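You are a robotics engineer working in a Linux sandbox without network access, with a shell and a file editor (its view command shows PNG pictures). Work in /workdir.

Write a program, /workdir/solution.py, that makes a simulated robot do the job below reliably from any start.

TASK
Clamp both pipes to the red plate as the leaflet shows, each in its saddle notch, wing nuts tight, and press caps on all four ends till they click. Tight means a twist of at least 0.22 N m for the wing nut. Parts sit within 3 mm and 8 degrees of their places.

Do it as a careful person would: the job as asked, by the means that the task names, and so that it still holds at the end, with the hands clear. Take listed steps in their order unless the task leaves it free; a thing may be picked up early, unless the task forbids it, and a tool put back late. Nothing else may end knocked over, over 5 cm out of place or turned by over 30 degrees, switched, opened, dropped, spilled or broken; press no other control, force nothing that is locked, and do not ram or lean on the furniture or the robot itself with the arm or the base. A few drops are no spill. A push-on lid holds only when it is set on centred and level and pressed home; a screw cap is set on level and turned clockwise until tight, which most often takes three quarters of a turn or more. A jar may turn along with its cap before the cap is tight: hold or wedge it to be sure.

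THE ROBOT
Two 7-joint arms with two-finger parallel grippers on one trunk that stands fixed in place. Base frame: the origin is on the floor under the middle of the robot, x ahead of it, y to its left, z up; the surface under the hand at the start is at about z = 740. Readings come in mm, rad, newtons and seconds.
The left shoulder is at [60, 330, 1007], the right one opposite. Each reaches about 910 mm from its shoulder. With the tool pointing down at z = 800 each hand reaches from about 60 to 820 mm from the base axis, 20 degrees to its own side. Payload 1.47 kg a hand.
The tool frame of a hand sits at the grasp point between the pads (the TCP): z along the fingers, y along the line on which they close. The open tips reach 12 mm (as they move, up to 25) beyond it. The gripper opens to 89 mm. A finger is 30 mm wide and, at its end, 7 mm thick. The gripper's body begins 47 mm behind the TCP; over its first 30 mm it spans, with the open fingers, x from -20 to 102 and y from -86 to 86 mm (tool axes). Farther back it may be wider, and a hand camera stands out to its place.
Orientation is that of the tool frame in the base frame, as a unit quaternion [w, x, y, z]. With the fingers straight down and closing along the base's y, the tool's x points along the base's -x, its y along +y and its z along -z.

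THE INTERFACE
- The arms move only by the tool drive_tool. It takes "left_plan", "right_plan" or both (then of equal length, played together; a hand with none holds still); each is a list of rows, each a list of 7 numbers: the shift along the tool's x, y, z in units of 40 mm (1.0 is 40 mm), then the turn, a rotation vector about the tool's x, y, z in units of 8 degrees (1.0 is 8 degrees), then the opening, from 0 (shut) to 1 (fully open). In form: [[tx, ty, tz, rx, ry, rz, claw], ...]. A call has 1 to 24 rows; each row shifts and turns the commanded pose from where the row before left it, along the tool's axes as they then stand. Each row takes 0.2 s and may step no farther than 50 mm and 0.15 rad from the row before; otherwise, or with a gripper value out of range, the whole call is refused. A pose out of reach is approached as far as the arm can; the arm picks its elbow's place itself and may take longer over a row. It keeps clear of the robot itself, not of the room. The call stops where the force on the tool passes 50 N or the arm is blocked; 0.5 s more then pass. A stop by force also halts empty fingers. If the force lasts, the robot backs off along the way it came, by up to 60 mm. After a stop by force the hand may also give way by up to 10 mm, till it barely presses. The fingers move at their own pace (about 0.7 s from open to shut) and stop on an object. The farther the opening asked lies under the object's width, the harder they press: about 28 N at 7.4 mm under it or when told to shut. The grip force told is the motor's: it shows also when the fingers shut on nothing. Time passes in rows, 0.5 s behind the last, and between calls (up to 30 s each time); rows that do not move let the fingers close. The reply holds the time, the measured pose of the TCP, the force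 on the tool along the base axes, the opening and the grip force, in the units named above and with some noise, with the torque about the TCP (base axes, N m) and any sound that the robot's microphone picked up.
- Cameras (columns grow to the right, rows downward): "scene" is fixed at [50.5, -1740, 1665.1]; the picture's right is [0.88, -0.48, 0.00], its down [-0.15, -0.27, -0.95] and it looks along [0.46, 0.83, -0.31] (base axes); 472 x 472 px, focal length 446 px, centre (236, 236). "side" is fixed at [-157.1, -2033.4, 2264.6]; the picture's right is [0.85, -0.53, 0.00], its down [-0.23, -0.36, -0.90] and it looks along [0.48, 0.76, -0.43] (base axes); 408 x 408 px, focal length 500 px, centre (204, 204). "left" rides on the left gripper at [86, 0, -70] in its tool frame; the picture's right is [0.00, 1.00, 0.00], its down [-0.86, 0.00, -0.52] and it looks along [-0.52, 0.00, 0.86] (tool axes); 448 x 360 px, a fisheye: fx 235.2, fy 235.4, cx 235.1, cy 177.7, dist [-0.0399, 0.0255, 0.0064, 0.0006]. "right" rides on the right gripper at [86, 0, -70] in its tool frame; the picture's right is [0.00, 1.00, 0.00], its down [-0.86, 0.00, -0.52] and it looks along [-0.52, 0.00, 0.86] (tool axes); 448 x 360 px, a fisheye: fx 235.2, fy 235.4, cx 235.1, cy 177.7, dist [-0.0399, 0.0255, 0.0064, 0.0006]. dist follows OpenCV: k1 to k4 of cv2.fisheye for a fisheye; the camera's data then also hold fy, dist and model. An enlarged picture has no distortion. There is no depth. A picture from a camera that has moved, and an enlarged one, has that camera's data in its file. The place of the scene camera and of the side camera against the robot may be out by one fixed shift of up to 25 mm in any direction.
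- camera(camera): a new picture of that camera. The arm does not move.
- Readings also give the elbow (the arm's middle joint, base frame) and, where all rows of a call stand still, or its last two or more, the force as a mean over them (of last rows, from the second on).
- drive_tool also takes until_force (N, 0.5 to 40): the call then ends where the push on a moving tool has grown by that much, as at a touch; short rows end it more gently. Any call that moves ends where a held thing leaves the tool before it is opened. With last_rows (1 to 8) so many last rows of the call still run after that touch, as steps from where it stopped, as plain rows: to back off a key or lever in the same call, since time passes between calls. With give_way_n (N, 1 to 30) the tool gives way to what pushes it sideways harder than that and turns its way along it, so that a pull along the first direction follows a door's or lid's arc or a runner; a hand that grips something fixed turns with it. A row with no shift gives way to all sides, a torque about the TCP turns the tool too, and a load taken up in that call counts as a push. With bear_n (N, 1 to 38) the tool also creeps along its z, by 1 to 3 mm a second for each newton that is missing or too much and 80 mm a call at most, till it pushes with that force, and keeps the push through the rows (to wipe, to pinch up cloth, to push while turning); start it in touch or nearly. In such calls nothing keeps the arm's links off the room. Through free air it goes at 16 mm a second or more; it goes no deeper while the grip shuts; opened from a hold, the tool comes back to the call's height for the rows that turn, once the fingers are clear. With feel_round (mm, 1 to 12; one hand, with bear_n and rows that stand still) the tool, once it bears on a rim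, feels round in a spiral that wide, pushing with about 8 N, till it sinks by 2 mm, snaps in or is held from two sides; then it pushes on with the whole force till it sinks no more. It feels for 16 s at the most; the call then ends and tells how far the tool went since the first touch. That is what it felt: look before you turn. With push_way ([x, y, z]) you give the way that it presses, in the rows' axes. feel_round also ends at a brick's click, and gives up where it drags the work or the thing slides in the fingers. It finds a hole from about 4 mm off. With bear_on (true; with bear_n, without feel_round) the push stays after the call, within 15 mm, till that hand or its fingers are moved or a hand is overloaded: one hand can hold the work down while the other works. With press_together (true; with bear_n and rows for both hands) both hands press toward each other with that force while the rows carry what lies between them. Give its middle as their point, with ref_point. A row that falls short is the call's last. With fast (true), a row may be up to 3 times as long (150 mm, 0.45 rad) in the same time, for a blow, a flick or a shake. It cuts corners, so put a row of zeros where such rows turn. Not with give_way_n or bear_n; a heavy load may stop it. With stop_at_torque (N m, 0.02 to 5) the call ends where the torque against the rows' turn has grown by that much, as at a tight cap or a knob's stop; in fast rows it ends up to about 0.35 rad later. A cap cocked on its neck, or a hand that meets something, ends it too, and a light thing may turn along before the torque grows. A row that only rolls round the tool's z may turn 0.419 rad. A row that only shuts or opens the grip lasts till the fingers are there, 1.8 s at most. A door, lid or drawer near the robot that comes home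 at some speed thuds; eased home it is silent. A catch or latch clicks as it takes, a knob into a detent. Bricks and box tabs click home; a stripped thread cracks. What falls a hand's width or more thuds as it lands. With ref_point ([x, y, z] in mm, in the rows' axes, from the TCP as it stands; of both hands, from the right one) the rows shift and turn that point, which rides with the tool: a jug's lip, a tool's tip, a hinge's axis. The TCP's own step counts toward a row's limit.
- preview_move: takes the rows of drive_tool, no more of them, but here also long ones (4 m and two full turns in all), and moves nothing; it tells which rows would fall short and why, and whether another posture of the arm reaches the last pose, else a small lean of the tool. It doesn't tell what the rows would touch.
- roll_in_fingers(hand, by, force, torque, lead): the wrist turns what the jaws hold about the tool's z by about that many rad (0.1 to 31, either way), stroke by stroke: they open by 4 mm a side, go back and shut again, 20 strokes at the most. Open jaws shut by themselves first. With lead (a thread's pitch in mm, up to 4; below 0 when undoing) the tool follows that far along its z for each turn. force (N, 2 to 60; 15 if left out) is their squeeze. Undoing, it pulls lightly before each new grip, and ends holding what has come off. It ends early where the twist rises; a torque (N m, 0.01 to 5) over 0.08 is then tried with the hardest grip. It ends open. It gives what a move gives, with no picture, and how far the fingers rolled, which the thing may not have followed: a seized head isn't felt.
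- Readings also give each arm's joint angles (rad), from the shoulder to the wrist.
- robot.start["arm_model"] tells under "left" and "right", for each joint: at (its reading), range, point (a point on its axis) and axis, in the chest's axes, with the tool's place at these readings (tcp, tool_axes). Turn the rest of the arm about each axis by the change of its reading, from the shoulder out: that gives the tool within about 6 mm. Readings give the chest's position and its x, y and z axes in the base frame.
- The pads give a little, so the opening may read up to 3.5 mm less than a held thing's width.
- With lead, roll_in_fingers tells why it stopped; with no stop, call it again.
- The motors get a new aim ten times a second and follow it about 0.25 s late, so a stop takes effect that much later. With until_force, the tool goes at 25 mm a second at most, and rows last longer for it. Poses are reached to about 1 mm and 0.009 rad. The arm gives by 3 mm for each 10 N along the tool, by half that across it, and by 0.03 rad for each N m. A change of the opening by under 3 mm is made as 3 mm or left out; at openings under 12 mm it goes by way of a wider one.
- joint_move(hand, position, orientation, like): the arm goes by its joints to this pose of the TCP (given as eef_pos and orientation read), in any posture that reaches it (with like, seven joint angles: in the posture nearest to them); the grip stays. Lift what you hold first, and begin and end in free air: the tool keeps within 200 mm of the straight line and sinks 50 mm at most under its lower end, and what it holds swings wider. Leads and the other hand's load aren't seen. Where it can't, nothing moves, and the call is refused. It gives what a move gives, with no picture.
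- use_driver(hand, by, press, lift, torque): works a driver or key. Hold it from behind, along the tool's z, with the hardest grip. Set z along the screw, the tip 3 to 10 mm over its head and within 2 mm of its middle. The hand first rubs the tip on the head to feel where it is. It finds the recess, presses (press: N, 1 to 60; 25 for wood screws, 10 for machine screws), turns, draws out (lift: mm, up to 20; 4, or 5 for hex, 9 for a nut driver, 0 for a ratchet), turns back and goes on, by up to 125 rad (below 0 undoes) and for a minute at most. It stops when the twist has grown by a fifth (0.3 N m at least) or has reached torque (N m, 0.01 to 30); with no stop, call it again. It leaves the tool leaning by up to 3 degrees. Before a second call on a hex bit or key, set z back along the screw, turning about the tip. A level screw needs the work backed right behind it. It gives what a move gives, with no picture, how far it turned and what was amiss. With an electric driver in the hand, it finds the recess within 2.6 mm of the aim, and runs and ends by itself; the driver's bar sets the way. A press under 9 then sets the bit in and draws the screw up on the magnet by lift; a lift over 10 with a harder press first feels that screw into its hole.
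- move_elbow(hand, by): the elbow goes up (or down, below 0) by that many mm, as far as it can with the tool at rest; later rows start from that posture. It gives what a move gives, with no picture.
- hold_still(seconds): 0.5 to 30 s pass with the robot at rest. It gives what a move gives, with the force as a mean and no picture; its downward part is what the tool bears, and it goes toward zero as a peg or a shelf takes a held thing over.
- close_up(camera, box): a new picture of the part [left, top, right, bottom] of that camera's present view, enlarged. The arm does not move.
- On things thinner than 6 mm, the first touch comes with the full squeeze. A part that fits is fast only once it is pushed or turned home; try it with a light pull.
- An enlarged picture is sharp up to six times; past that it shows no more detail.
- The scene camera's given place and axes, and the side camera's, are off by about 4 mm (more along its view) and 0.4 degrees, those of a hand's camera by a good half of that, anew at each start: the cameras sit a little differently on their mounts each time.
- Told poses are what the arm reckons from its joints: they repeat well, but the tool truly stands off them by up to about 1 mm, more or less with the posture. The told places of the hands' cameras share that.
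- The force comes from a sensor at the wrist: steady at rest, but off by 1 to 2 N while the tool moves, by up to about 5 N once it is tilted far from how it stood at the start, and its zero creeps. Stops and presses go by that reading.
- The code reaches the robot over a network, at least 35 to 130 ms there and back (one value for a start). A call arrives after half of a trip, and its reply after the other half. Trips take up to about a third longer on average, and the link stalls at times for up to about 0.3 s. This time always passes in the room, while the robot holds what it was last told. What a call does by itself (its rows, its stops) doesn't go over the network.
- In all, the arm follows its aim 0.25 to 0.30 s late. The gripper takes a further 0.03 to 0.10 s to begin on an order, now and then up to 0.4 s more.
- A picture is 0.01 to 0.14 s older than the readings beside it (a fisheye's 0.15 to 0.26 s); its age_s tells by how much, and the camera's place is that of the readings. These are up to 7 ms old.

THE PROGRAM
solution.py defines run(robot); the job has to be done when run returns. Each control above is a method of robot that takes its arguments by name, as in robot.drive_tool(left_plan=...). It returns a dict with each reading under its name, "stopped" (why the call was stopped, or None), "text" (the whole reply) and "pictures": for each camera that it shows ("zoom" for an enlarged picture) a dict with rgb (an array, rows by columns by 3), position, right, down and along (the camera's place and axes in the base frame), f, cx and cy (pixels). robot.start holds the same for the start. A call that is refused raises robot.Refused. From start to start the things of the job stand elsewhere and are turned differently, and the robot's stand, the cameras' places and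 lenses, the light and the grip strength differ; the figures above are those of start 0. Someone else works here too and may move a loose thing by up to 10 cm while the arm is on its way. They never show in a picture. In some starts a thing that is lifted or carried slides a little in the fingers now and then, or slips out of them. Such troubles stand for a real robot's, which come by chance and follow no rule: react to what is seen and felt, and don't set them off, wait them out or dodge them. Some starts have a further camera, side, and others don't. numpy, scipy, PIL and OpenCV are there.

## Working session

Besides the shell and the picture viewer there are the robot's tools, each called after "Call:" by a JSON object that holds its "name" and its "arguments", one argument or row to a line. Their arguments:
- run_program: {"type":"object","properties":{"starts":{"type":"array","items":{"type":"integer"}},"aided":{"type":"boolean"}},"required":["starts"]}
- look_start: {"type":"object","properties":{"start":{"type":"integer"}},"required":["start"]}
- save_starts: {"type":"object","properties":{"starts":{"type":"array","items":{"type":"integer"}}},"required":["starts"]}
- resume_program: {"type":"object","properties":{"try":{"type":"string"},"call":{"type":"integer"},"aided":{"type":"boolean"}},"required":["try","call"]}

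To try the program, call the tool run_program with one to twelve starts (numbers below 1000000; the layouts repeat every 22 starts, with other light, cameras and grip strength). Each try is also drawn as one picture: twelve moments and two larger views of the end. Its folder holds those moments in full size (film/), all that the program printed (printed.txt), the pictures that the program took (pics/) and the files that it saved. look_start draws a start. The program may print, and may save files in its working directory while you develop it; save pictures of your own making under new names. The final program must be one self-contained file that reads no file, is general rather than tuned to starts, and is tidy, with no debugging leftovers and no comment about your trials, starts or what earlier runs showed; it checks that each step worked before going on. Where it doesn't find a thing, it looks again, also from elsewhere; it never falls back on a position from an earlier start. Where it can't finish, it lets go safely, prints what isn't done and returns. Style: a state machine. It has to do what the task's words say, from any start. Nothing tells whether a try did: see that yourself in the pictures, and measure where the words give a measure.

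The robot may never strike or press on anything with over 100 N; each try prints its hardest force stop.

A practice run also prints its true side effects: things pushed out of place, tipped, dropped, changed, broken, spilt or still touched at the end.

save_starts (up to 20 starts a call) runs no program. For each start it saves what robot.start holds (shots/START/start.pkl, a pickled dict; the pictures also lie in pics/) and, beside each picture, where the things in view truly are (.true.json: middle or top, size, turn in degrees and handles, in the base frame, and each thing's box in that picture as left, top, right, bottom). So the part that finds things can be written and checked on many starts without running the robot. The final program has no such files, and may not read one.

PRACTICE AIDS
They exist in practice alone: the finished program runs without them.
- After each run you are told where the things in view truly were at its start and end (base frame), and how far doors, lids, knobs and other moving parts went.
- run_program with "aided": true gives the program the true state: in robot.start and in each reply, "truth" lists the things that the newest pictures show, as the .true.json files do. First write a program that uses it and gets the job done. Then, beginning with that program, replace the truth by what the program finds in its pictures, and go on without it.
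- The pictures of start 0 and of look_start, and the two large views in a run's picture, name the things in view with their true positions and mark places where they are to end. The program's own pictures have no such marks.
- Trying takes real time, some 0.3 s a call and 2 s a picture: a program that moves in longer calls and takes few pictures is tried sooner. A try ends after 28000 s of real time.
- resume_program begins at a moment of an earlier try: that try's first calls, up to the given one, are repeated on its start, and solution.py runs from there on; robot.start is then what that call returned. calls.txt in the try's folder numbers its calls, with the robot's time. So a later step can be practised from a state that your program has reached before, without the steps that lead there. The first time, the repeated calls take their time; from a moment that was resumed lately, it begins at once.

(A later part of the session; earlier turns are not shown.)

```bash
cd /workdir; cat src/d_kinds.py
```

```text
# ---------------------------------------------------------------- the kinds of parts

# The doubt in a part's shift and turn.
ON_A_LEVEL = (6, 6, 1, 1e-6, 1e-6, 0.15)
ANYHOW = (5, 5, 5, 0.2, 0.2, 0.2)


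def patches(plan, mask, area):
    """The middles of the mask's patches of about that area; a patch of two or three times as much is split."""
    labels, count = ndimage.label(mask > 0.5)
    shares = np.bincount(labels.ravel(), minlength=count + 1) * plan.cell ** 2 / area
    middles = []
    for label in 1 + np.flatnonzero((shares[1:] > 0.3) & (shares[1:] < 3.5)):
        points = plan.points[labels == label]
        along = points @ np.linalg.eigh(np.cov(points.T))[1][:, -1]
        pieces = np.array_split(points[along.argsort()], max(1, int(shares[label] + 0.25)))
        middles += [piece.mean(axis=0) for piece in pieces]
    return middles


def bearing(vector):
    return np.arctan2(vector[1], vector[0])


def unit(vector):
    return np.asarray(vector, float) / norm(vector)


def distinct(items, alike):
    """The items, without those that are like an earlier one."""
    kept = []
    for item in items:
        if not any(alike(item, other) for other in kept):
            kept.append(item)
            yield item


class Kind:
    """What a kind of part looks like, how it comes to rest and where it can be gripped."""

    name = ''
    shapes = []
    colour = ''
    area = 0.0
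    rests = [(np.eye(4), np.pi)]    # poses on a level surface, each with the turn after which it looks the same
    pinches = []                    # lines along which the fingers can close on it: middle, direction, width
    least_score = 0.6
    spacing = 25.0                  # the least distance between two such parts
    rack_height, least_wood = 0.0, 1.0          # how high it lies on the rack, and how much wood then shows round it
    view_height, view_ahead = 170.0, 25.0       # where the camera goes for a close look

    def __init__(self):
        self.cloud = wireframe([solid for shape in self.shapes for solid in shape.solids])
        self.marks = self.shapes                # the shapes whose outline is sharp against the table
        self.telling = corners(self.shapes)     # what has to show for the part to be spotted

    @property
    def radius(self):
        return np.linalg.norm(corners(self.marks) - self.middle(np.eye(4)), axis=1).max()

    def middle(self, pose):
        return corners(self.marks, pose).mean(axis=0)

    def underside(self, pose):
        return corners(self.shapes, pose)[:, 2].min()

    def ground(self, view, point):
        """The point of the plate, the rack or the table on which a thing seen at the point would lie."""
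        plate = view.arm.plate
        wood = sample(view.mask('yellow'), view.project(point + np.r_[ring(22), ring(30)])).mean() > self.least_wood
        on_plate = over_plate(plate, along_sight(view, point, at(plate)[2]), -2)
        level = at(plate)[2] if on_plate else view.arm.table + self.rack_height * wood
        half = self.middle(self.rests[0][0])[2]
        return along_sight(view, point, level + half) - (0, 0, half)

    def spot(self, plan):
        """Rough poses of such parts in the plan, each with a score."""
        found = []
        for middle in patches(plan, plan.mask(self.colour), self.area):
            ground = self.ground(plan.view, middle)
            found.append(max((recognise(plan.view, self.colour, ground, 14, self.shapes, raised(rest, ground[2]),
                                        np.arange(0, period, 10 * DEG)) for rest, period in self.rests),
                             key=lambda entry: entry[0]))
        return [(score, pose) for score, pose in found if score > self.least_score]

    def variants(self, pose):
        """The poses that a part spotted in that pose may really have."""
        return [pose]

    def seek(self, views, near, known, close):
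        """Likely poses of such a part that lies anyhow near the point, best first."""
        if close:
            reach, levels, pitch, size = 12, near[2] + np.arange(-12, 13, 4), 22.5 * DEG, 64
        else:
            reach, levels, pitch, size = 115, views[0].arm.table + np.arange(4, 85, 8), 36 * DEG, 100
        found = hunt(views, self.shapes, self.colour, near, reach, levels, attitudes(pitch), known, size)
        dev_note('seek', *[score for score, _ in found[:3]])
        return [self.righted(pose) for score, pose in found if score > 0.45]

    def measure(self, views, guess):
        """The exact pose of a part that lies anyhow, and how well it matches the views."""
        middle = shift(*self.middle(np.eye(4)))
        marks = [shape.moved(inv(middle)) for shape in self.marks]
        pose, support = fit(marks, views, guess @ middle, ANYHOW, (5, 3, 1.5, 1))
        return self.righted(pose @ inv(middle)), support

    def right_colour(self, view, pose):
        """Whether a part in that pose shows its own colour; as a rule its outline tells that already."""
        return True

    def righted(self, pose):
        """The same pose, told with the z axis as high as the part's symmetry allows."""
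        return pose

    def settled(self, pose):
        """Roughly the pose that the part takes when it is let go while touching a level."""
        pose = self.righted(pose)
        if tilt(pose) > UPRIGHT:
            return pose
        return shift(*at(pose)[:2], self.underside(pose) - self.underside(np.eye(4))) @ turn(z=heading(pose))

    def seats(self, place):
        """The poses in which the part can be set on its place."""
        return [place, place @ turn(z=np.pi)]

    def sits(self, pose, place, leeway=(3, 3, 4)):
        """Whether a part in that pose is in the place."""
        off = inv(place) @ pose
        angle = tilt(off) if self is NUT else norm(rotvec(off))
        return (np.abs(at(off)) < leeway).all() and min(angle, np.pi - angle) < 6 * DEG

    def drags(self, pose):
        """Ways to set the shut fingertips on the part's top, to draw it over the table."""
        cloud = carry(pose, self.cloud)
        top = cloud[cloud[:, 2] > cloud[:, 2].max() - 0.5]
        middle = top.mean(axis=0)
        grips = [grasp(point, quarters * np.pi / 2, 0, 0, offset,
                       cost=6 + quarters % 2 + abs(offset) / 4 + norm(point - middle) / 10)
                 for point in distinct(sorted(top, key=lambda point: norm(point - middle)), lambda a, b: norm(a - b) < 15)
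                 for quarters in (2, 0, 1, 3) for offset in (7, -7, 11, -11)]
        return [grip._replace(tool=inv(pose) @ grip.tool) for grip in grips]

    def clasps(self, pose):
        """Further grips, from several sides, for a part that lies askew or hemmed in."""
        grips = []
        for (point, direction, width), side in itertools.product(self.pinches, (1, -1)):
            across, point = side * pose[:3, :3] @ unit(direction), carry(pose, point)
            slope = np.arcsin(np.clip(across[2], -1, 1))
            if abs(slope) < 42 * DEG:
                hand = upright(point, bearing(across) - np.pi / 2) @ turn(x=-slope)
                for lean, offset, depth in itertools.product((0, 25, 45, -18), (0, -7, 7, -11, 11), (7, 3)):
                    tool = hand @ turn(y=lean * DEG) @ shift(-offset, 0, depth - tip_reach(width))
                    short = max(0.0, self.underside(pose) + 0.6 - lowest(tool, width)) / -tool[2, 2]
                    if depth - short > (1 if depth > 5 else 2.9):
                        cost = 2 + abs(slope) / (12 * DEG) + abs(lean) / 15 + abs(offset) / 4 + (7 - depth + short) / 2
                        grips.append(Grip(inv(pose) @ tool @ shift(z=-short), width, cost))
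        return grips


class Saddle(Kind):
    colour = 'green'
    area = 2500.0
    pinches = [((0, y, 6.8), direction, width) for y, direction, width in (
        (0, (0, 1, 0), 67.7), (0, (1, 0, 0), 30.2), (22, (1, 0, 0), 30.2), (-22, (1, 0, 0), 30.2), (0, (0, 0, 1), 13.6))]

    def __init__(self, name, notches_up):
        self.name, self.notches_up = name, notches_up
        self.shapes = [saddle_shape().moved(np.eye(4) if notches_up else shift(z=SADDLE_HEIGHT) @ turn(y=np.pi))]
        super().__init__()

    def stripes(self, view, pose):
        """How unevenly the top is lit along its length: notches show as stripes."""
        along = np.linspace(-28, 28, 57)
        lines = [carry(pose, np.c_[np.full(57, x), along, np.full(57, 12.0)]) for x in (-8, 8)]
        light = np.mean([sample(view.layer('light'), view.project(line)) for line in lines], axis=0)
        return np.std(light - np.polyval(np.polyfit(along, light, 2), along)) / light.mean()

    def spot(self, plan):
        return [(score, pose) for score, pose in super().spot(plan)
                if (self.stripes(plan.view, pose) > 0.027) == self.notches_up]

    def grips(self, pose):
        top = (0, 0, SADDLE_HEIGHT)
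        ends = [grasp(top, yaw, 67.7, 11, offset, cost=abs(offset) / 5) for yaw in (0, np.pi) for offset in (0, -9, 9)]
        return ends + [grasp(top, yaw, 30.2, 11 if self.notches_up else 5.5, offset, cost=1 + abs(offset) / 5)
                       for yaw in (-np.pi / 2, np.pi / 2) for offset in (0, -10, 10, -20, 20)]


class Nut(Kind):
    name = 'wing nut'
    shapes = [nut_shape()]
    colour = 'yellow'
    area = 420.0
    on_hub, on_wings = (shift(z=z) @ turn(y=slant * DEG) @ shift(z=-10) for z, slant in ((7.5, 92), (6.8, 122)))
    rests = [(on_hub, 2 * np.pi), (np.eye(4), np.pi)]
    pinches = [((0, 0, 15), (0, 1, 0), 38.6), ((0, 0, 4), (1, 0, 0), 16.4), ((0, 0, 5.6), (0, 0, 1), 15.6),
               ((0, 15, 19), (1, 0, 0), 4.4), ((0, -15, 19), (1, 0, 0), 4.4)]
    least_score = 0.45
    spacing = 16.0

    def variants(self, pose):
        if tilt(pose) < UPRIGHT:
            return [pose]
        ground = shift(*carry(pose, (0, 0, 10))[:2], self.underside(pose) + 0.5) @ turn(z=bearing(pose[:3, 2]))
        return [ground @ self.on_hub, ground @ self.on_wings]

    def grips(self, pose):
        """Standing, it is taken by the tips or flats of its wings; lying flat, across its outline."""
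        if tilt(pose) < UPRIGHT:
            return [grasp((0, 0, 15), yaw, 38.6, 11) for yaw in (0, np.pi)] + self.flats(6.3)
        if abs(pose[2, 1]) > 0.15 or abs(pose[2, 2]) > 0.6:
            return []
        outline, tips = self.shapes[0].corners * (0, 1, 1), self.underside(pose) + 1
        middle = (*carry(pose, (0, 0, 10))[:2], tips)
        grips = [grasp(middle, bearing(pose[:3, 2]) + flip, 20, 0, offset, cost=3 + abs(offset) / 5)
                 for flip in (np.pi / 2, -np.pi / 2) for offset in (0, -9, 9)]
        for skew in np.array([0, 12, -12, 24, -24, 55, -55, 72, -72]) * DEG:
            across, along = np.array([0, np.cos(skew), np.sin(skew)]), np.array([0, -np.sin(skew), np.cos(skew)])
            a, b = outline[np.argsort(outline @ across)[[0, -1]]]
            stagger = abs((b - a) @ along) / 2
            middle = (*carry(pose, (a + b) / 2)[:2], tips)
            grips += [grasp(middle, bearing(pose[:3, :3] @ along) + flip, (b - a) @ across, 0, offset, lean * DEG,
                            cost=abs(offset + 5) / 5 + stagger + lean / 3)
                      for flip, offset, lean in itertools.product((np.pi, 0), (-5, -10, 3, 7, 11), (0, 7))
                      if abs(offset) + stagger < 13.5]
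        return [grip._replace(tool=inv(pose) @ grip.tool) for grip in grips]

    def drags(self, pose):
        return super().drags(pose) if tilt(pose) > UPRIGHT else []

    def flats(self, depth):
        return [grasp((0, 0, 20), yaw, 4.4, depth, cost=6) for yaw in (np.pi / 2, -np.pi / 2)]

    def seats(self, place):
        return [raised(place, STUD_TOP - STACK_TOP) @ turn(z=yaw * DEG) for yaw in range(0, 360, 45)]


class Cap(Kind):
    """Its frame lies in its middle, with x toward the open end."""

    name = 'cap'
    shapes = [Shape('yellow', [carry(ALONG_X, np.r_[rod(10.45, -9.6, 9.6), rod(9.9, -10.2, 10.2)])])]
    colour = 'cap'
    area = 480.0
    rests = [(shift(z=10.5), np.pi)]
    pinches = [((0, 0, 0), direction, 21) for direction in ((0, 1, 0), (0, 1, 1), (0, 0, 1), (0, -1, 1), (1, 0, 0))]
    rack_height, least_wood = 6.5, 0.45

    def spot(self, plan):
        """Which end is open does not show from above; until it is seen, it is taken to be the far one."""
        return [(score, pose if pose[0, 0] > 0 else pose @ turn(z=np.pi)) for score, pose in super().spot(plan)]

    def right_way_round(self, view, pose):
        """Whether the end that faces the camera is open or shut as the pose has it."""
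        end = np.sign((at(view.pose) - at(pose)) @ pose[:3, 0])
        inner, rim = (sample(view.layer('light'), view.project(carry(pose @ ALONG_X, ring(radius, 10 * end, 36))))
                      for radius in (6.5, 8.9))
        dev_note('mouth', end, float(np.median(np.abs(np.log(inner / rim)))))
        return (np.median(np.abs(np.log(inner / rim))) > 0.05) == (end > 0)

    def righted(self, pose):
        return pose @ turn(x=np.arctan2(-pose[2, 1], pose[2, 2]))

    def grips(self, pose):
        return [grasp((0, 0, 0), yaw, 21, 5.5, offset) for yaw, offset in ((0, -9.5), (np.pi, 9.5))]

    def seats(self, place):
        return [place]


class Cover(Kind):
    name = 'cover plate'
    shapes = [Shape('any', [slab(15, 34.3, 0, COVER_HEIGHT)])]
    colour = 'plain'
    pinches = [((0, y, COVER_HEIGHT / 2), direction, width) for y, direction, width in (
        (0, (0, 1, 0), 68.6), (0, (1, 0, 0), 30), (22, (1, 0, 0), 30), (-22, (1, 0, 0), 30), (0, (0, 0, 1), 4.5))]
    face = np.array([point for point in grid((-10, 10), (-28, 28), COVER_HEIGHT, 5) if norm(point[:2]) > 9])
    least_score = 0.62
    rack_height, least_wood = 15.5, 0.04

    def __init__(self):
        super().__init__()
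        self.marks = [Shape('any', [outline]) for outline in (slab(14.85, 34.05, COVER_HEIGHT, COVER_HEIGHT),
                                                              ring(4.7, COVER_HEIGHT))]

    def spot(self, plan):
        """Steel may look like the table, so a cover is found by its dark hole, its straight edges and its even top."""
        view = plan.view
        light = np.log(plan.redraw(view.layer('light')) + 0.02)
        hole = cv2.GaussianBlur(light, (0, 0), 7 / plan.cell) - cv2.GaussianBlur(light, (0, 0), 2 / plan.cell)
        peaks = (hole == ndimage.maximum_filter(hole, 9)) & (hole > 0.15) & plan.valid
        plain, found = view.mask('plain'), []
        for point in plan.points[peaks]:
            ground = shift(*self.ground(view, point))
            rim = view.project(self.middle(ground) + ring(10))
            shade = sample(view.layer('light'), np.r_[view.project([self.middle(ground)]), rim])
            if sample(plain, rim).mean() > 0.85 and shade[0] < 0.8 * shade[1:].min():
                poses = [ground @ turn(z=yaw) for yaw in np.arange(0, 180, 3) * DEG]
                pose = max(poses, key=lambda pose: self.edged(view, pose))
                found.append((self.edged(view, pose) - 2.5 * max(0, self.mottled(view, pose) - 0.06), pose))
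        return [(score, pose) for score, pose in found if score > self.least_score]

    def edged(self, view, pose):
        """How clearly the picture changes across the edges of a cover in that pose."""
        points = [(x, y, COVER_HEIGHT) for x in (-15, 15) for y in np.linspace(-30, 30, 11)]
        points += [(x, y, COVER_HEIGHT) for y in (-34.3, 34.3) for x in np.linspace(-11, 11, 4)]
        outward = np.array(points) * (np.abs(points) >= (15, 34, np.inf)) / (15, 34.3, 1)
        shades = np.array([[sample(channel, view.project(carry(pose, points + outward * offset)))
                            for channel in cv2.split(view.balanced())] for offset in (-3, -1, 1, 3)])
        return float(np.tanh(np.abs(shades[1:] - shades[0]).mean(axis=1).max(axis=0) / 0.11).mean())

    def mottled(self, view, pose):
        """How unevenly the top of a cover in that pose is lit."""
        light = np.log(sample(view.layer('light'), view.project(carry(pose, self.face))) + 0.02)
        return float(np.std(light - self.face @ np.linalg.lstsq(self.face, light, rcond=None)[0]))

    def right_colour(self, view, pose):
        """A saddle has the same outline, but is green."""
        dev_note('green', float(sample(view.mask('green'), view.project(carry(pose, self.face))).mean()))
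        return sample(view.mask('green'), view.project(carry(pose, self.face))).mean() < 0.6

    def righted(self, pose):
        return pose if pose[2, 2] > 0 else pose @ shift(z=COVER_HEIGHT) @ turn(y=np.pi)

    def grips(self, pose):
        return [grasp((0, 0, COVER_HEIGHT), quarters * np.pi / 2, 30 if quarters % 2 else 68.6, depth,
                      cost=quarters % 2 + 2 * (7 - depth)) for quarters in range(4) for depth in (7, 4.4)]


def brass_in_space(views, near, known):
    """The middles of the small yellow things round the point that several views agree on, without the known ones."""
    table, others, brass = views[0].arm.table, cKDTree(known), []
    masks = [cv2.GaussianBlur(view.mask('yellow'), (0, 0), 6 * view.focal[0] / norm(at(view.pose) - near)) for view in views]
    for view in views:
        plan = Plan(view, table + 35, near[:2] - 260, near[:2] + 260, 1.5)
        for point in patches(plan, plan.mask('yellow'), 400):
            sight = along_sight(view, point, table + np.arange(8, 100.0)[:, None])
            votes = np.mean([sample(mask, other.project(sight)) for other, mask in zip(views, masks)], axis=0)
            brass.append((votes.max(), sight[votes.argmax()]))
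    brass = [point for votes, point in sorted(brass, key=lambda entry: -entry[0])
             if votes > 0.4 and others.query(point)[0] > 12]
    return list(distinct(brass, lambda a, b: norm(a - b) < 12))


def pointings(yaws, slopes):
    return np.array([turn(z=yaw * DEG) @ turn(y=slope * DEG) for yaw in yaws for slope in slopes])


def gleaming(views, poses, line):
    """How well the line shows as a tube that is brighter than what lies beside it, from -1 to 1, and in which pose best."""
    lines, total, count = line @ poses[:, :3, :3].transpose(0, 2, 1) + poses[:, None, :3, 3] + (0, 0, 4), 0, 0
    for view in views:
        across = np.cross(np.gradient(lines, axis=1), lines - at(view.pose))
        across /= np.linalg.norm(across, axis=2, keepdims=True)
        strands = [(lines + offset * across).reshape(-1, 3) for offset in np.linspace(-13, 13, 14)]
        shade = np.log([sample(view.layer('steel'), view.project(strand)) + 0.05 for strand in strands])
        rise = shade[4:-4].mean(axis=0) - np.maximum(shade[:2].mean(axis=0), shade[-2:].mean(axis=0))
        seen = view.shows(strands[0]) & view.shows(strands[-1])
        total, count = total + np.tanh(rise / 0.6) * seen, count + seen
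    scores = total.reshape(len(poses), -1).sum(axis=1) / np.maximum(count.reshape(len(poses), -1).sum(axis=1), len(line))
    return scores.max(), poses[scores.argmax()]


class Pipe(Kind):
    spacing = 2000.0
    view_height, view_ahead = 270.0, 70.0

    def __init__(self, name, half_span, depth, bend, holds):
        self.name, self.half_span, self.depth, self.holds = name, half_span, depth, holds
        self.shapes = pipe_shapes(half_span, depth, bend)
        super().__init__()
        self.marks = self.shapes[:1]
        self.telling = block((-10, 70), (-half_span - 16, half_span + 16), (0,))
        path = np.array(pipe_path(half_span, depth, bend)) * (1, 1, 0)
        run = np.r_[0, np.cumsum(np.linalg.norm(np.diff(path, axis=0), axis=1))]
        self.line = np.transpose([np.interp(np.arange(35, run[-1] - 35, 8), run, column) for column in path.T])

    def hexagons(self, pose):
        return carry(pose, [(0, self.half_span, 0), (0, -self.half_span, 0)])

    def pairs(self, brass):
        """The poses that put the pipe's hexagons on two of the points."""
        return [shift(*(a + b) / 2) @ turn(z=bearing(b - a) - np.pi / 2) @ turn(x=np.arcsin(unit(b - a)[2]))
                for a, b in itertools.permutations(brass, 2) if abs(norm(b - a) - 2 * self.half_span) < 7]

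    def spot(self, plan):
        """A pipe is a pair of brass hexagons, the right way apart, with a shiny leg behind each."""
        view = plan.view
        brass = [along_sight(view, point, view.arm.table + 13) for point in patches(plan, plan.mask('yellow'), 450)]
        poses = [raised(pose, -2) @ turn(y=3 / self.depth) for pose in self.pairs(brass)]
        found = [(min(self.shiny(view, pose, side) for side in (-1, 1)), pose) for pose in poses]
        return [(score, pose) for score, pose in found if score > self.least_score]

    def shiny(self, view, pose, side):
        """The share of a leg that shows brighter than what lies beside it."""
        across = np.arange(-16, 17, 2.0)
        points = carry(pose, [(x, side * self.half_span + y, 0) for x in np.linspace(15, 100, 10) for y in across])
        shade = sample(view.layer('steel'), view.project(points)).reshape(10, -1)
        seen = view.shows(points).reshape(10, -1).all(axis=1)
        shines = shade[:, 3:-3].max(axis=1) > 1.25 * np.maximum(shade[:, 0], shade[:, -1])
        return shines[seen].sum() / max(seen.sum(), 4)

    def seek(self, views, near, known, close):
        """From a pair of hexagons, the slope is sought; from a single one, its leg and then the swing round that leg."""
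        hexagons, slopes = brass_in_space(views, near, known), range(-42, 43, 3)
        found = [gleaming(views, pose @ pointings((0,), slopes), self.line) for pose in self.pairs(hexagons)]
        swings = [way @ turn(x=roll * DEG) @ shift(y=side * self.half_span) for side in (1, -1)
                  for way in pointings((-2, 0, 2), (-4, -2, 0, 2, 4)) for roll in slopes]
        for hexagon in hexagons:
            ways = shift(*hexagon) @ pointings(range(0, 360, 3), slopes)
            _, leg = gleaming(views, ways, block(range(16, 96, 8), (0,), (0,)))
            found.append(gleaming(views, leg @ swings, self.line))
        dev_note('seek', len(hexagons), *sorted(float(score) for score, _ in found)[::-1][:4])
        return [pose for score, pose in sorted(found, key=lambda entry: -entry[0]) if score > 0.25]

    def measure(self, views, guess):
        pose, support = fit(self.marks, views, guess, (5, 5, 5, 0.05, 0.05, 0.05))
        gleam, pose = gleaming(views, pose @ pointings((0,), np.arange(-10, 10.1, 0.5)), self.line)
        return pose, min(support, gleam + 0.15)

    def drags(self, pose):
        return []

    def grips(self, pose):
        return [grasp((x, side * self.half_span, 0), np.pi, 16, 7, lean=lean * DEG, cost=cost)
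                for side in (1, -1) for cost, x in enumerate(self.holds) for lean in (0, 15, 30)]

    def seats(self, place):
        return [place]


UPRIGHT = 35 * DEG      # tilted less, a part falls back onto its foot
LOWER, UPPER = Saddle('lower saddle', True), Saddle('upper saddle', False)
INNER, OUTER = Pipe('inner pipe', 65, 140, 30, (36,)), Pipe('outer pipe', 105, 180.6, 48, (110, 32))
COVER, NUT, CAP = Cover(), Nut(), Cap()
PIPES = (INNER, OUTER)
KINDS = (INNER, OUTER, LOWER, UPPER, COVER, CAP, NUT)


class Part:
    """A part in a pose, spotted with that score from that far away; view is the close picture that it was measured in."""

    def __init__(self, kind, pose, score=1.0, distance=0.0, view=None):
        self.kind, self.pose, self.score, self.distance, self.view = kind, pose, score, distance, view
        self.step = None        # the step that has mounted it

    @property
    def cloud(self):
        return carry(self.pose, self.kind.cloud)

    @property
    def middle(self):
        return self.kind.middle(self.pose)

    @property
    def doubtful(self):
        return self.score < self.kind.least_score + 0.15

    def seen_by(self, arm):
        return self.view is not None and self.view.arm is arm


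# A kind of part and its place on the plate.
Step = namedtuple('Step', 'kind place')

PIPE_PLACE = shift(-117.5, 0, 17)
CAP_ON_TOP = 21.35      # how far above a hexagon's middle that of a cap lies when it rests on it
CAP_HOME = -18.7        # from the middle of a hexagon to that of its cap
CLEAR_THE_WAY = Step(None, None)
STEPS = ([Step(LOWER, raised(stud, PAD_TOP)) for stud in STUDS]
         + [Step(INNER, PIPE_PLACE), Step(OUTER, PIPE_PLACE)]
         + [Step(UPPER, raised(stud, STACK_TOP - COVER_HEIGHT - SADDLE_HEIGHT)) for stud in STUDS]
         + [Step(COVER, raised(stud, STACK_TOP - COVER_HEIGHT)) for stud in STUDS]
         + [Step(NUT, raised(stud, STACK_TOP)) for stud in STUDS]
         + [Step(CAP, PIPE_PLACE @ shift(CAP_HOME, y)) for y in (105, 65, -65, -105)])
FINISHED_CLOUD = np.vstack([carry(step.place, step.kind.cloud) for step in STEPS])
```

```bash
cd /workdir; cat src/g_job.py
```

```text
# ---------------------------------------------------------------- the job

# The doubt in a part's shift and turn; for a held part, the third figure is along the line of sight.
ON_ITS_STUD = (1, 1, 4, 1e-6, 1e-6, 0.3)
ON_ITS_SEAT = (1, 1, 0.3, 1e-6, 1e-6, 0.3)
LEVEL_AND_STRAIGHT = (2, 2, 0.1, 1e-6, 1e-6, 1e-6)
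HELD_FAST = (2, 0.3, 0.05, 1e-6, 1e-6, 1e-6)
SLIPPED = (5, 0.5, 2, 0.01, 0.1, 0.01)

WOUND_UP, SWUNG_BACK, MOST_TWIST = 125 * DEG, 70 * DEG, 160 * DEG       # twists of the wrist
TIGHT = 0.5         # N m
PATIENCE = 30       # how often one step may be planned anew
MOST_REDONE = 8     # how many finished steps may be taken again


class Job:
    """The state machine. Each state is a method that returns the name of the next one."""

    def __init__(self, robot):
        self.bench = Bench(robot)
        self.steps = [CLEAR_THE_WAY] + STEPS
        self.skipped = []
        self.effort = self.troubles = self.surveys = self.strokes = self.redone = 0
        self.traces = {kind: [] for kind in KINDS}      # where parts went missing
        self.arm = self.bench.left
        self.part = None        # the part that is being worked on
        self.move = None        # what is being done with it
        self.held = None        # its pose in the tool's frame, while it is in the fingers
        self.width = 0.0        # the opening read when it was taken
        self.sought = None      # the kind of part that has gone missing
        self.clicked = False    # whether the cap of this step has clicked
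        self.shaken = False     # whether there was trouble since the mounted parts were last seen

    def run(self):
        state = 'set_up'
        while state != 'end':
            state = self.advance(state)
        for kind, place in self.skipped + self.steps:
            if kind:
                print(f'Not done: the {kind.name} at y = {at(place)[1]:.0f} mm on the plate')

    def advance(self, state):
        self.effort += state in ('set_up', 'choose', 'recover')
        try:
            return getattr(self, state)()
        except Exception as trouble:
            print(f'{state}: {trouble}')
            dev_trace(trouble)
            self.troubles += 1
            if state == 'set_up':
                return state if self.effort < 4 else 'end'
            return 'recover' if state != 'finish' and self.effort < PATIENCE + 5 else 'end'

    @property
    def place(self):
        """Where the part of the present step belongs, as the working arm reckons."""
        return self.arm.plate @ self.steps[0].place

    def missing(self, kind):
        return len(self.bench.parts(kind)) < sum(step.kind is kind for step in self.steps)

    # ---- finding and taking a part

    def set_up(self):
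        bench, height = self.bench, 160 + 15 * self.effort
        for arm in bench.arms:
            arm.unwind()
        bench.acquaint(bench.left, height)
        bench.left.move(bench.left.home)
        bench.left.unwind()
        bench.acquaint(bench.right, height)
        bench.locate_leaflet(bench.right)
        for traces in self.traces.values():
            traces.extend(carry(bench.plate, (-80, y, 0)) for y in (-90, 90))
        return 'survey'

    def survey(self):
        self.surveys += 1
        self.bench.survey(self.surveys - 1)
        return 'survey' if self.surveys == 1 and any(map(self.missing, KINDS)) else 'choose'

    def choose(self):
        """Pick the next part and what to do with it; what lies on its place or hems it in is moved first."""
        bench, self.part = self.bench, None
        if not self.steps:
            return 'finish'
        if self.effort > PATIENCE:
            return 'give_up'
        if self.shaken and bench.exposed() and self.redone < MOST_REDONE:
            return 'review'
        kind, place = self.steps[0]
        parts = bench.blockers(self.steps[0]) if kind else list(filter(bench.in_the_way, bench.loose))
        if not parts and not kind:
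            return 'next_step'
        parts, place = (parts, None) if parts else (bench.parts(kind), place)
        if not parts:
            raise Trouble(f'no {kind.name} was found')
        target = at(bench.plate if place is None else bench.plate @ place)
        for margin in (0.8, -1.5):
            planners = [Planner(bench, part, place, margin) for part in parts]
            planners.sort(key=lambda each: (not each.part.view, not each.at_once, norm(each.part.middle - target)))
            clearers = (Planner(bench, part, None, margin) for part in bench.neighbours(parts))
            for state in filter(None, map(self.adopt, itertools.chain(planners, clearers))):
                return state
        self.part = parts[0]
        raise Trouble(f'no grip on the {self.part.kind.name} was found')

    def adopt(self, planner):
        """Settle on the planner's best move that the arm can make. Returns the state that begins it, or None."""
        part = self.part = planner.part
        self.arm = self.bench.nearest_arm(part.middle)
        for move in planner.moves():
            self.move, self.arm = move, move.holds[0].arm
            if not part.seen_by(self.arm) or self.arm.parked:
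                return 'inspect'
            if planner.within_joint_limits(move):
                return 'drag' if move.state == 'drag' else 'take'
        return None if part.view else 'inspect'

    def inspect(self):
        """Measure the part from close above, with the arm that is to take it."""
        bench, arm, part, kind = self.bench, self.arm, self.part, self.part.kind
        height = kind.view_height + max(0, at(part.pose)[2] - bench.table - 20)
        bench.overlook(arm, part.middle + (kind.view_ahead, 0, 0), height)
        guesses, spotted = [arm.plate @ inv((part.view.arm if part.view else arm).plate) @ part.pose], bool(part.view)
        bench.loose.remove(part)
        if not part.view:
            bench.notice(arm.look(), close=True)
            nearby = [other for other in bench.parts(kind) if norm(other.middle - part.middle) < 25]
            if nearby:
                part = self.part = min(nearby, key=lambda other: norm(other.middle - self.part.middle))
                guesses, spotted = kind.variants(part.pose), True
                bench.loose.remove(part)
        view = arm.zoom(corners(kind.marks, part.pose))
        fits = [fit(kind.marks, [view], pose, ON_A_LEVEL) for pose in guesses]
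        pose, support = max(fits, key=lambda entry: entry[1])
        dev_note('inspect', kind.name, spotted, *[entry[1] for entry in fits])
        level = support > 0.66 and not (kind in PIPES and not part.view and bench.overhung(kind, pose))
        likely = spotted or support > 0.4
        found = Part(kind, pose, view=view) if level else likely and bench.find(arm, kind, part.middle, [part.pose])
        if found:
            bench.loose.append(found)
        elif self.missing(kind) and (kind is self.steps[0].kind or self.troubles < 3):
            raise Trouble(f'the {kind.name} is not where it was')
        return 'choose'

    def take(self):
        bench, part, kind = self.bench, self.part, self.part.kind
        bench.call(self.arm)
        for arm, grip, slack, _ in self.move.holds:
            bench.travel(arm, part.pose @ grip.tool @ shift(z=-STAND_OFF), opening=grip.width + slack)
            if arm is self.arm and not self.look_again():
                return 'choose'
            tool = arm.plate @ inv(self.arm.plate) @ part.pose @ grip.tool
            arm.move(tool @ shift(z=-24))
            met = arm.feel(24 * tool[:3, 2], 7, 4) > 2
            doubt = 12 if tilt(part.pose) > UPRIGHT else 0
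            if not met:
                arm.grip(max(0.0, grip.width - 12 - doubt))
            if met or not arm.holds(grip.width, doubt):
                bench.tried_grips.append(tool)
                raise Trouble(f'the fingers met something on their way to the {kind.name}' if met else
                              f'the fingers closed to {arm.opening:.0f} mm and do not hold the {kind.name}')
        self.arm.partner = self.move.holds[1].arm if len(self.move.holds) > 1 else None
        self.held, self.width = inv(self.arm.aim) @ part.pose, self.arm.opening
        bench.loose.remove(part)
        if self.move.state not in ('lay_pipe', 'slide'):
            self.arm.move(self.arm.aim @ shift(z=-20), step=10)
        return self.move.state

    def look_again(self):
        """With the fingers just before the part, a second view fixes its pose. Returns whether the plan stands."""
        part, kind = self.part, self.part.kind
        view = self.arm.zoom(corners(kind.marks, part.pose))
        pose, _ = fit(kind.marks, [part.view, view], part.pose, (3, 3, 2, 1e-6, 1e-6, 0.1), (3, 1.5, 1))
        dev_note('again', kind.name, pose, part.pose, agreement(kind.marks, view, pose, 1), agreement(kind.marks, part.view, pose, 1))
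        if agreement(kind.marks, view, pose, 1) < 0.45 or gap(pose, part.pose)[0] > 4:
            raise Trouble(f'the {kind.name} no longer lies as it was seen')
        wrong_way = kind is CAP and not CAP.right_way_round(view, pose)
        part.pose = pose @ turn(z=np.pi * wrong_way)
        return not wrong_way

    def drag(self):
        """Press on the part with the shut fingertips and draw it into the open; a nut may roll onto its foot."""
        arm, part = self.arm, self.part
        self.bench.call(arm)
        tool = part.pose @ self.move.holds[0].grip.tool
        self.bench.tried_grips.append(tool)
        self.bench.travel(arm, raised(tool, 30), opening=0)
        arm.move(raised(tool, 5), step=10)
        arm.touch_down(10)
        arm.press(4)
        arm.follow(arm.path([self.move.goal @ inv(part.pose) @ arm.aim], 3), bear_n=4)
        arm.aim = arm.measured()
        arm.move(raised(arm.aim, 45), step=15)
        part.pose, part.view = self.move.goal, None
        return 'choose'

    # ---- with a part in the fingers

    def holders(self):
        return [hold.arm for hold in self.move.holds if hold.arm.holds(self.width, 8 * (self.part.kind is NUT))]

    def bring(self, pose):
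        """Carry the part to a pose in free air."""
        self.bench.travel(self.arm, pose @ inv(self.held), carry(self.held, self.part.kind.cloud[::10]))
        if len(self.holders()) < len(self.move.holds):
            raise Trouble(f'the {self.part.kind.name} has slipped out of the fingers')

    def examine(self):
        """See how the part sits in the fingers; it may have slid or turned between the pads."""
        arm, kind = self.arm, self.part.kind
        view = arm.zoom(corners(kind.marks, arm.aim @ self.held))
        if view.shows(corners(kind.marks, view.tool @ self.held), 0).mean() < 0.4:
            return
        x, _, z = kind.middle(self.held) - at(arm.mount)
        pads = shift(z=18) @ turn(y=np.arctan2(x, z))
        marks = [shape.moved(inv(pads) @ self.held) for shape in kind.marks]
        for slack, reaches, most, enough in ((HELD_FAST, (2, 1, 1), 1.5, 0.6), (SLIPPED, (7, 4, 2, 1, 1), 12, 0.45)):
            moved, support = fit(marks, [view], view.tool @ pads, slack, reaches, view.tool @ pads)
            distance, angle = gap(moved, view.tool @ pads)
            dev_note('held', kind.name, inv(view.tool) @ moved, pads, support)
            if support > enough and distance < most and angle < 10 * DEG:
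                self.held = inv(view.tool) @ moved @ inv(pads) @ self.held
                return
        if kind not in PIPES:
            raise Trouble(f'the {kind.name} has turned in the fingers')

    def put(self, *poses, step=10.0):
        self.arm.move(*(pose @ inv(self.held) for pose in poses), step=step)

    def height_over(self, pose):
        return at(self.arm.aim @ self.held)[2] - at(pose)[2]

    def let_go(self, pose):
        """Open the fingers and draw them up, leaving the part in that pose."""
        arms = [hold.arm for hold in self.move.holds]
        self.part.pose, self.part.view, self.held, self.arm.partner = pose, None, None, None
        for arm in arms:
            arm.grip(arm.opening + 9)
        for arm in arms:
            arm.move(raised(arm.aim, 45), step=15)

    def leave(self, pose):
        """Let go of the part; unless it is in its place now, it stays among the loose ones."""
        self.let_go(pose)
        if self.part.kind is self.steps[0].kind and self.part.kind.sits(pose, self.place):
            return 'check'
        self.bench.loose.append(self.part)
        return 'choose'

    def set_down(self):
        arm, kind = self.arm, self.part.kind
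        self.bring(raised(self.move.goal, 16))
        if not arm.feel((0, 0, -12), 6, 3):
            arm.feel((0, 0, -8), 2.5, 1)
        state = self.leave(kind.settled(self.move.goal))
        if tilt(arm.aim @ DOWN) > 40 * DEG:
            self.bench.park(arm)
        return state

    def slide(self):
        """Shift the part over the table, or turn it on its stud."""
        arm, goal = self.arm, self.move.goal
        if not arm.follow(arm.path([raised(goal, 1.5) @ inv(self.held)], 5), until_force=15):
            raise Trouble(f'the {self.part.kind.name} does not slide freely')
        self.put(goal)
        return self.leave(goal)

    def slip_on(self):
        """Lower a saddle or a cover over its stud."""
        arm, goal = self.arm, self.move.goal
        height = STUD_TOP - at(self.steps[0].place)[2]
        self.bring(raised(goal, height + 10))
        self.examine()
        self.put(raised(goal, height + 2))
        if arm.feel((0, 0, -9), 4, 1) > 2:
            arm.press(10, feel_round=3)
        arm.feel((0, 0, -self.height_over(goal) - 3), 9, 4)
        dev_note('seat', self.height_over(goal), arm.reading('contact_force'))
        if self.height_over(goal) > 5.5:
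            raise Trouble(f'the {self.part.kind.name} sticks {self.height_over(goal):.0f} mm above its seat')
        self.let_go(goal)
        return 'check'

    def lay_pipe(self):
        """Both hands carry the outer pipe level; one hand carries the inner pipe tipped and folds it down."""
        arm, hold, goal = self.arm, self.move.holds[0], self.move.goal
        if gap(arm.aim @ self.held, goal)[0] < 6:
            self.put(raised(arm.aim @ self.held, 3), raised(goal, 3))
        elif arm.partner:
            self.bring(raised(goal, 50))
            self.examine()
            self.put(raised(goal, 12))
        else:
            if tilt(arm.aim @ self.held) < PIPE_TILT - 8 * DEG:
                self.put(*(raised(pose, 2) for pose in swung_up(hold, arm.aim @ self.held)))
            self.bring(raised(swung_up(hold, goal)[-1], 45))
            self.examine()
            self.put(*(raised(pose, 1) for pose in swung_up(hold, goal)[::-1]), raised(goal, 5))
        arm.feel((0, 0, -self.height_over(goal) - 4), 7, 2)
        dev_note('seat', self.height_over(goal))
        return self.leave(goal)

    # ---- the wing nuts

    def start_nut(self):
        """Set the nut on its stud and turn it on as far as the wrist goes."""
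        arm, goal = self.arm, self.move.goal
        goal = goal @ turn(z=WOUND_UP - arm.twist(goal @ inv(self.held)))
        self.bring(raised(goal, 12))
        self.examine()
        self.put(raised(goal, 2))
        if arm.feel((0, 0, -11), 3, 1) > 6:
            arm.press(8, feel_round=3)
        if self.height_over(goal) > -1.5:
            raise Trouble('the wing nut does not go onto its stud')
        held, self.held, self.strokes = self.held, None, 0
        axis = shift(*at(arm.aim @ held))
        arm.follow([axis @ turn(z=-angle) @ inv(axis) @ arm.aim for angle in np.linspace(0, 2 * WOUND_UP, 36)], bear_n=4)
        arm.aim = arm.measured()
        self.part.pose = arm.aim @ held
        return 'screw'

    def wings_grip(self, twist):
        """The tool's pose on the wings with the wrist's twist nearest to the one given."""
        return min((self.part.pose @ grip.tool for grip in NUT.flats(5.5)),
                   key=lambda tool: abs(self.arm.twist(tool) - twist))

    def reach_nut(self):
        """Go back to a nut that sits on its stud."""
        self.part.pose, self.strokes = NUT.settled(self.part.pose), 0
        self.bench.hover(self.arm, raised(self.wings_grip(SWUNG_BACK), 20))
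        return 'screw'

    def grip_wings(self, twist):
        """Let go of the nut, measure it, swing back and grip its wings. Returns its height over the cover plate."""
        arm, nut = self.arm, self.part
        arm.grip(50)
        guess = shift(*at(self.place)[:2], at(nut.pose)[2]) @ turn(z=heading(nut.pose))
        nut.pose, support = fit(NUT.marks, [arm.zoom(corners(NUT.marks, guess))], guess, ON_ITS_STUD)
        self.strokes += 1
        if self.strokes < 3 or at(nut.pose)[2] - at(self.place)[2] < 1.2: dev_note('stroke', self.strokes, at(nut.pose)[2] - at(self.place)[2], support, nut.pose, guess)
        if support < 0.4 or self.strokes > 30:
            raise Trouble('the wing nut does not run down its stud')
        tool = self.wings_grip(twist)
        arm.roll(arm.twist(arm.aim) - arm.twist(tool))
        arm.move(tool)
        arm.grip(0)
        return at(nut.pose)[2] - at(self.place)[2]

    def turn_nut(self, angle, **options):
        """Turn it clockwise by the angle, or as far as the wrist goes. Returns whether there was no stop."""
        arm, start = self.arm, self.arm.aim
        free = arm.roll(np.clip(angle, arm.twist(start) - MOST_TWIST, arm.twist(start) + MOST_TWIST), **options)
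        if 'bear_n' in options:
            arm.aim = arm.measured()
        self.part.pose = arm.aim @ inv(start) @ self.part.pose
        return free

    def screw(self):
        """Half a turn; the first ones bear down on the nut, and the last ones are slow."""
        height = self.grip_wings(SWUNG_BACK)
        bearing_down = {'bear_n': 4} if height > 7.9 else {}
        if self.turn_nut(np.pi, step=0.41 if height > 2.2 else 0.14, stop_at_torque=0.3, **bearing_down):
            return 'screw'
        if height > 2.5:
            raise Trouble(f'the wing nut binds {height:.0f} mm above the cover plate')
        return 'tighten'

    def tighten(self):
        """With a fresh grip, turn on in small steps until the twist is well over what is asked."""
        arm, before = self.arm, 0.0
        self.grip_wings(SWUNG_BACK / 2)
        for _ in range(15):
            self.turn_nut(4 * DEG, step=0.04)
            torque = arm.reading('ft_torque')[2]
            dev_note(torque, arm.opening)
            if torque > TIGHT and before < TIGHT / 2 + 0.05 and self.effort < PATIENCE - 8:
                return 'loosen'
            if torque > (TIGHT if arm.opening < 7 else TIGHT / 1.5):
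                arm.grip(34)
                arm.move(raised(arm.aim, 45), step=15)
                return 'check'
            before = torque
        return 'screw'

    def loosen(self):
        """A nut that stops dead before the twist has built up does not clamp yet: run it up and down again."""
        self.effort, self.strokes = self.effort + 8, 0
        for _ in range(5):
            self.grip_wings(-SWUNG_BACK)
            self.turn_nut(-np.pi, step=0.2)
        return 'screw'

    # ---- the caps

    def start_cap(self):
        """Push the cap onto the end of its pipe; a picture of the hexagon and a touch on its top give the line."""
        arm, hexagon = self.arm, self.move.goal @ shift(-CAP_HOME)
        before = shift(CAP_HOME - 21)
        self.bring(hexagon @ before)
        self.examine()
        seen, support = fit([HEXAGON], [arm.zoom(corners([HEXAGON], hexagon))], hexagon, LEVEL_AND_STRAIGHT, (3, 1.5, 1))
        dev_note('hexagon', seen, hexagon, support)
        if support > 0.5:
            hexagon = seen
        self.put(raised(hexagon @ before, CAP_ON_TOP + 5), raised(hexagon, CAP_ON_TOP + 5))
        hexagon = at_height(hexagon, at(arm.touch_down(11) @ self.held)[2] - CAP_ON_TOP)
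        dev_note('touch', hexagon, seen)
        self.put(raised(hexagon, CAP_ON_TOP + 5), raised(hexagon @ before, CAP_ON_TOP + 5), hexagon @ before)
        goal = hexagon @ shift(CAP_HOME)
        _, short = arm.shove(goal @ inv(self.held), goal[:3, 0], 14, 1)
        self.clicked = arm.snapped
        if short > 4.5 and not self.clicked:
            self.put(hexagon @ before)
            raise Trouble('the cap does not go onto the pipe')
        self.let_go(goal)
        return 'press_cap'

    def press_cap(self):
        """Push the cap home from behind with the shut fingers, until it clicks."""
        arm, cap = self.arm, shift(*at(self.part.pose)) @ turn(z=heading(self.place))
        for depth in (7, 10, 4):
            if not self.clicked:
                tool = min((cap @ grasp((-25, 0, 0), yaw, 0, depth).tool for yaw in (np.pi, 0)), key=arm.strain)
                behind = shift(*-12 * cap[:3, 0]) @ tool
                self.bench.travel(arm, behind, opening=0)
                hardest, _ = arm.shove(tool, cap[:3, 0], 42, 6)
                self.clicked = arm.snapped
                arm.move(behind, step=5)
                if hardest < 5 and not self.clicked:
                    raise Trouble('the cap is no longer on the pipe')
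        if not self.clicked:
            raise Trouble('the cap does not click')
        self.part.pose = cap
        return 'check'

    # ---- checking, and what follows on trouble

    def check(self):
        arm, part, kind = self.arm, self.part, self.part.kind
        self.bench.overlook(arm, part.middle + (kind.view_ahead, 0, 0), kind.view_height + 40)
        view = arm.zoom(corners(kind.marks, part.pose))
        pose, support = fit(kind.marks, [view], part.pose, ON_A_LEVEL)
        dev_note('check', kind.name, pose, self.place, support)
        leeway = (5, 3, 4) if kind in (CAP, *PIPES) else (3, 3, 4)
        if support < 0.3 or not kind.sits(pose, self.place, leeway) or not kind.right_colour(view, pose):
            raise Trouble(f'the {kind.name} is not in its place')
        if kind in PIPES and np.abs(kind.hexagons(inv(self.place) @ pose)[:, 0]).max() > 2.4 and self.effort < PATIENCE / 2:
            self.bench.loose.append(Part(kind, pose, view=view))
            return 'choose'
        return 'next_step'

    def next_step(self):
        step = self.steps.pop(0)
        if step.kind:
            self.part.step = step
            self.bench.mounted.append(self.part)
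        self.shaken = self.troubles > 0
        self.part, self.clicked, self.effort, self.troubles = None, False, 0, 0
        return 'choose'

    def review(self):
        """Trouble may have knocked a mounted part out of its place; it is then mounted again, with the pipes on it."""
        bench, arm, knocked = self.bench, self.arm, []
        bench.overlook(arm, carry(bench.plate, (-30, 0, 0)), 290)
        for part in bench.exposed():
            kind, place = part.kind, arm.plate @ part.step.place
            view = arm.zoom(corners(kind.marks, place), 25)
            yaws, slack = ([0], ON_A_LEVEL) if kind in PIPES else (range(-90, 90, 12), ON_ITS_SEAT)
            pose, support = max((fit(kind.marks, [view], place @ turn(z=yaw * DEG), slack) for yaw in yaws),
                                key=lambda entry: entry[1] + 0.1 * kind.sits(entry[0], place))
            dev_note('review', kind.name, pose, place, support)
            seen = support > 0.3
            if seen and not kind.sits(pose, place, (4, 3, 5)) or kind in PIPES and (knocked or not seen):
                print(f'review: the {kind.name} has to be mounted again')
                knocked.append(part.step)
                bench.mounted.remove(part)
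                bench.loose += [Part(kind, pose, view=view)] * seen
                self.traces[kind].append(part.middle)
        self.steps[:0] = knocked
        self.shaken, self.troubles, self.redone = False, self.troubles + len(knocked), self.redone + len(knocked)
        return 'choose'

    def recover(self):
        """Put down what is still in the fingers, draw both hands back, and find out how things lie."""
        bench, part, self.shaken = self.bench, self.part, True
        if self.held is not None:
            holders = self.holders()
            on_its_way = self.move.state not in ('set_down', 'slide') and self.move.goal is not part.pose
            if on_its_way and len(holders) == len(self.move.holds):
                back = Move(self.move.holds, part.pose, 'lay_pipe' if part.kind in PIPES else 'set_down')
                self.move = back if part.kind in PIPES else next(Planner(bench, part).relays(back.holds), back)
                return self.move.state
            part.pose, self.held = self.arm.aim @ self.held, None
            if len(holders) < 2:
                self.arm.partner = None
            for arm in holders[:1]:
                arm.feel((0, 0, min(-1, bench.table + 2 - lowest(arm.aim, arm.opening))), 6, 4)
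        self.arm.partner = None
        for arm in bench.arms:
            bench.retire(arm)
        self.sought, self.part = part.kind if part else self.steps[0].kind if self.steps else None, None
        if part:
            bench.loose = [other for other in bench.loose if other is not part]
            self.traces[part.kind].append(part.middle)
        if self.effort > PATIENCE:
            return 'choose'
        return 'search' if part or self.sought and self.troubles > 1 else 'survey'

    def search(self):
        """Look for a missing part round where it was: first as it would lie on a level, then anyhow, then everywhere."""
        bench, kind, traces = self.bench, self.sought, self.traces[self.sought]
        traces.insert(0, traces.pop())
        near = np.r_[traces[0][:2], bench.table + 30]
        self.arm = bench.nearest_arm(near)
        in_place = kind is self.steps[0].kind and norm((kind.middle(self.place) - near)[:2]) < 50
        if self.troubles % 2 and not in_place:
            bench.overlook(self.arm, near + (90, 0, 0), 335)
            bench.notice(self.arm.look(), [kind])
            if not self.missing(kind):
                return 'choose'
        self.part = bench.find(self.arm, kind, near, [self.place] if in_place else [])
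        if self.part is None:
            return 'survey'
        dev_note('found', kind.name, self.part.pose)
        leeway = {NUT: (4, 4, 17), CAP: (16, 4, 4)}.get(kind, (3, 3, 4))
        if kind is self.steps[0].kind and kind.sits(self.part.pose, self.place, leeway):
            return {NUT: 'reach_nut', CAP: 'press_cap'}.get(kind, 'check')
        bench.loose.append(self.part)
        return 'choose'

    def give_up(self):
        """The job goes on without a cap, but not without any other part."""
        self.skipped.append(self.steps.pop(0))
        self.clicked, self.effort = False, 0
        return 'choose' if self.skipped[-1].kind in (None, CAP) else 'finish'

    def finish(self):
        """Draw the hands back and look once more at the nuts and caps, which show whether the rest has stayed."""
        bench, arm = self.bench, self.bench.left
        for each in bench.arms:
            bench.retire(each)
        bench.overlook(arm, carry(bench.plate, (20, 0, 0)), 335)
        view = arm.zoom(carry(bench.plate, FINISHED_CLOUD))
        for part in bench.mounted:
            if part.kind in (NUT, CAP):
                pose, support = fit(part.kind.marks, [view], part.pose, ON_A_LEVEL)
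                dev_note('final', part.kind.name, pose, part.pose, support)
                if support < 0.2 or gap(pose, part.pose)[0] > 5:
                    print(f'Not done: a {part.kind.name} no longer shows in its place')
        return 'end'


def run(robot):
    Job(robot).run()
```

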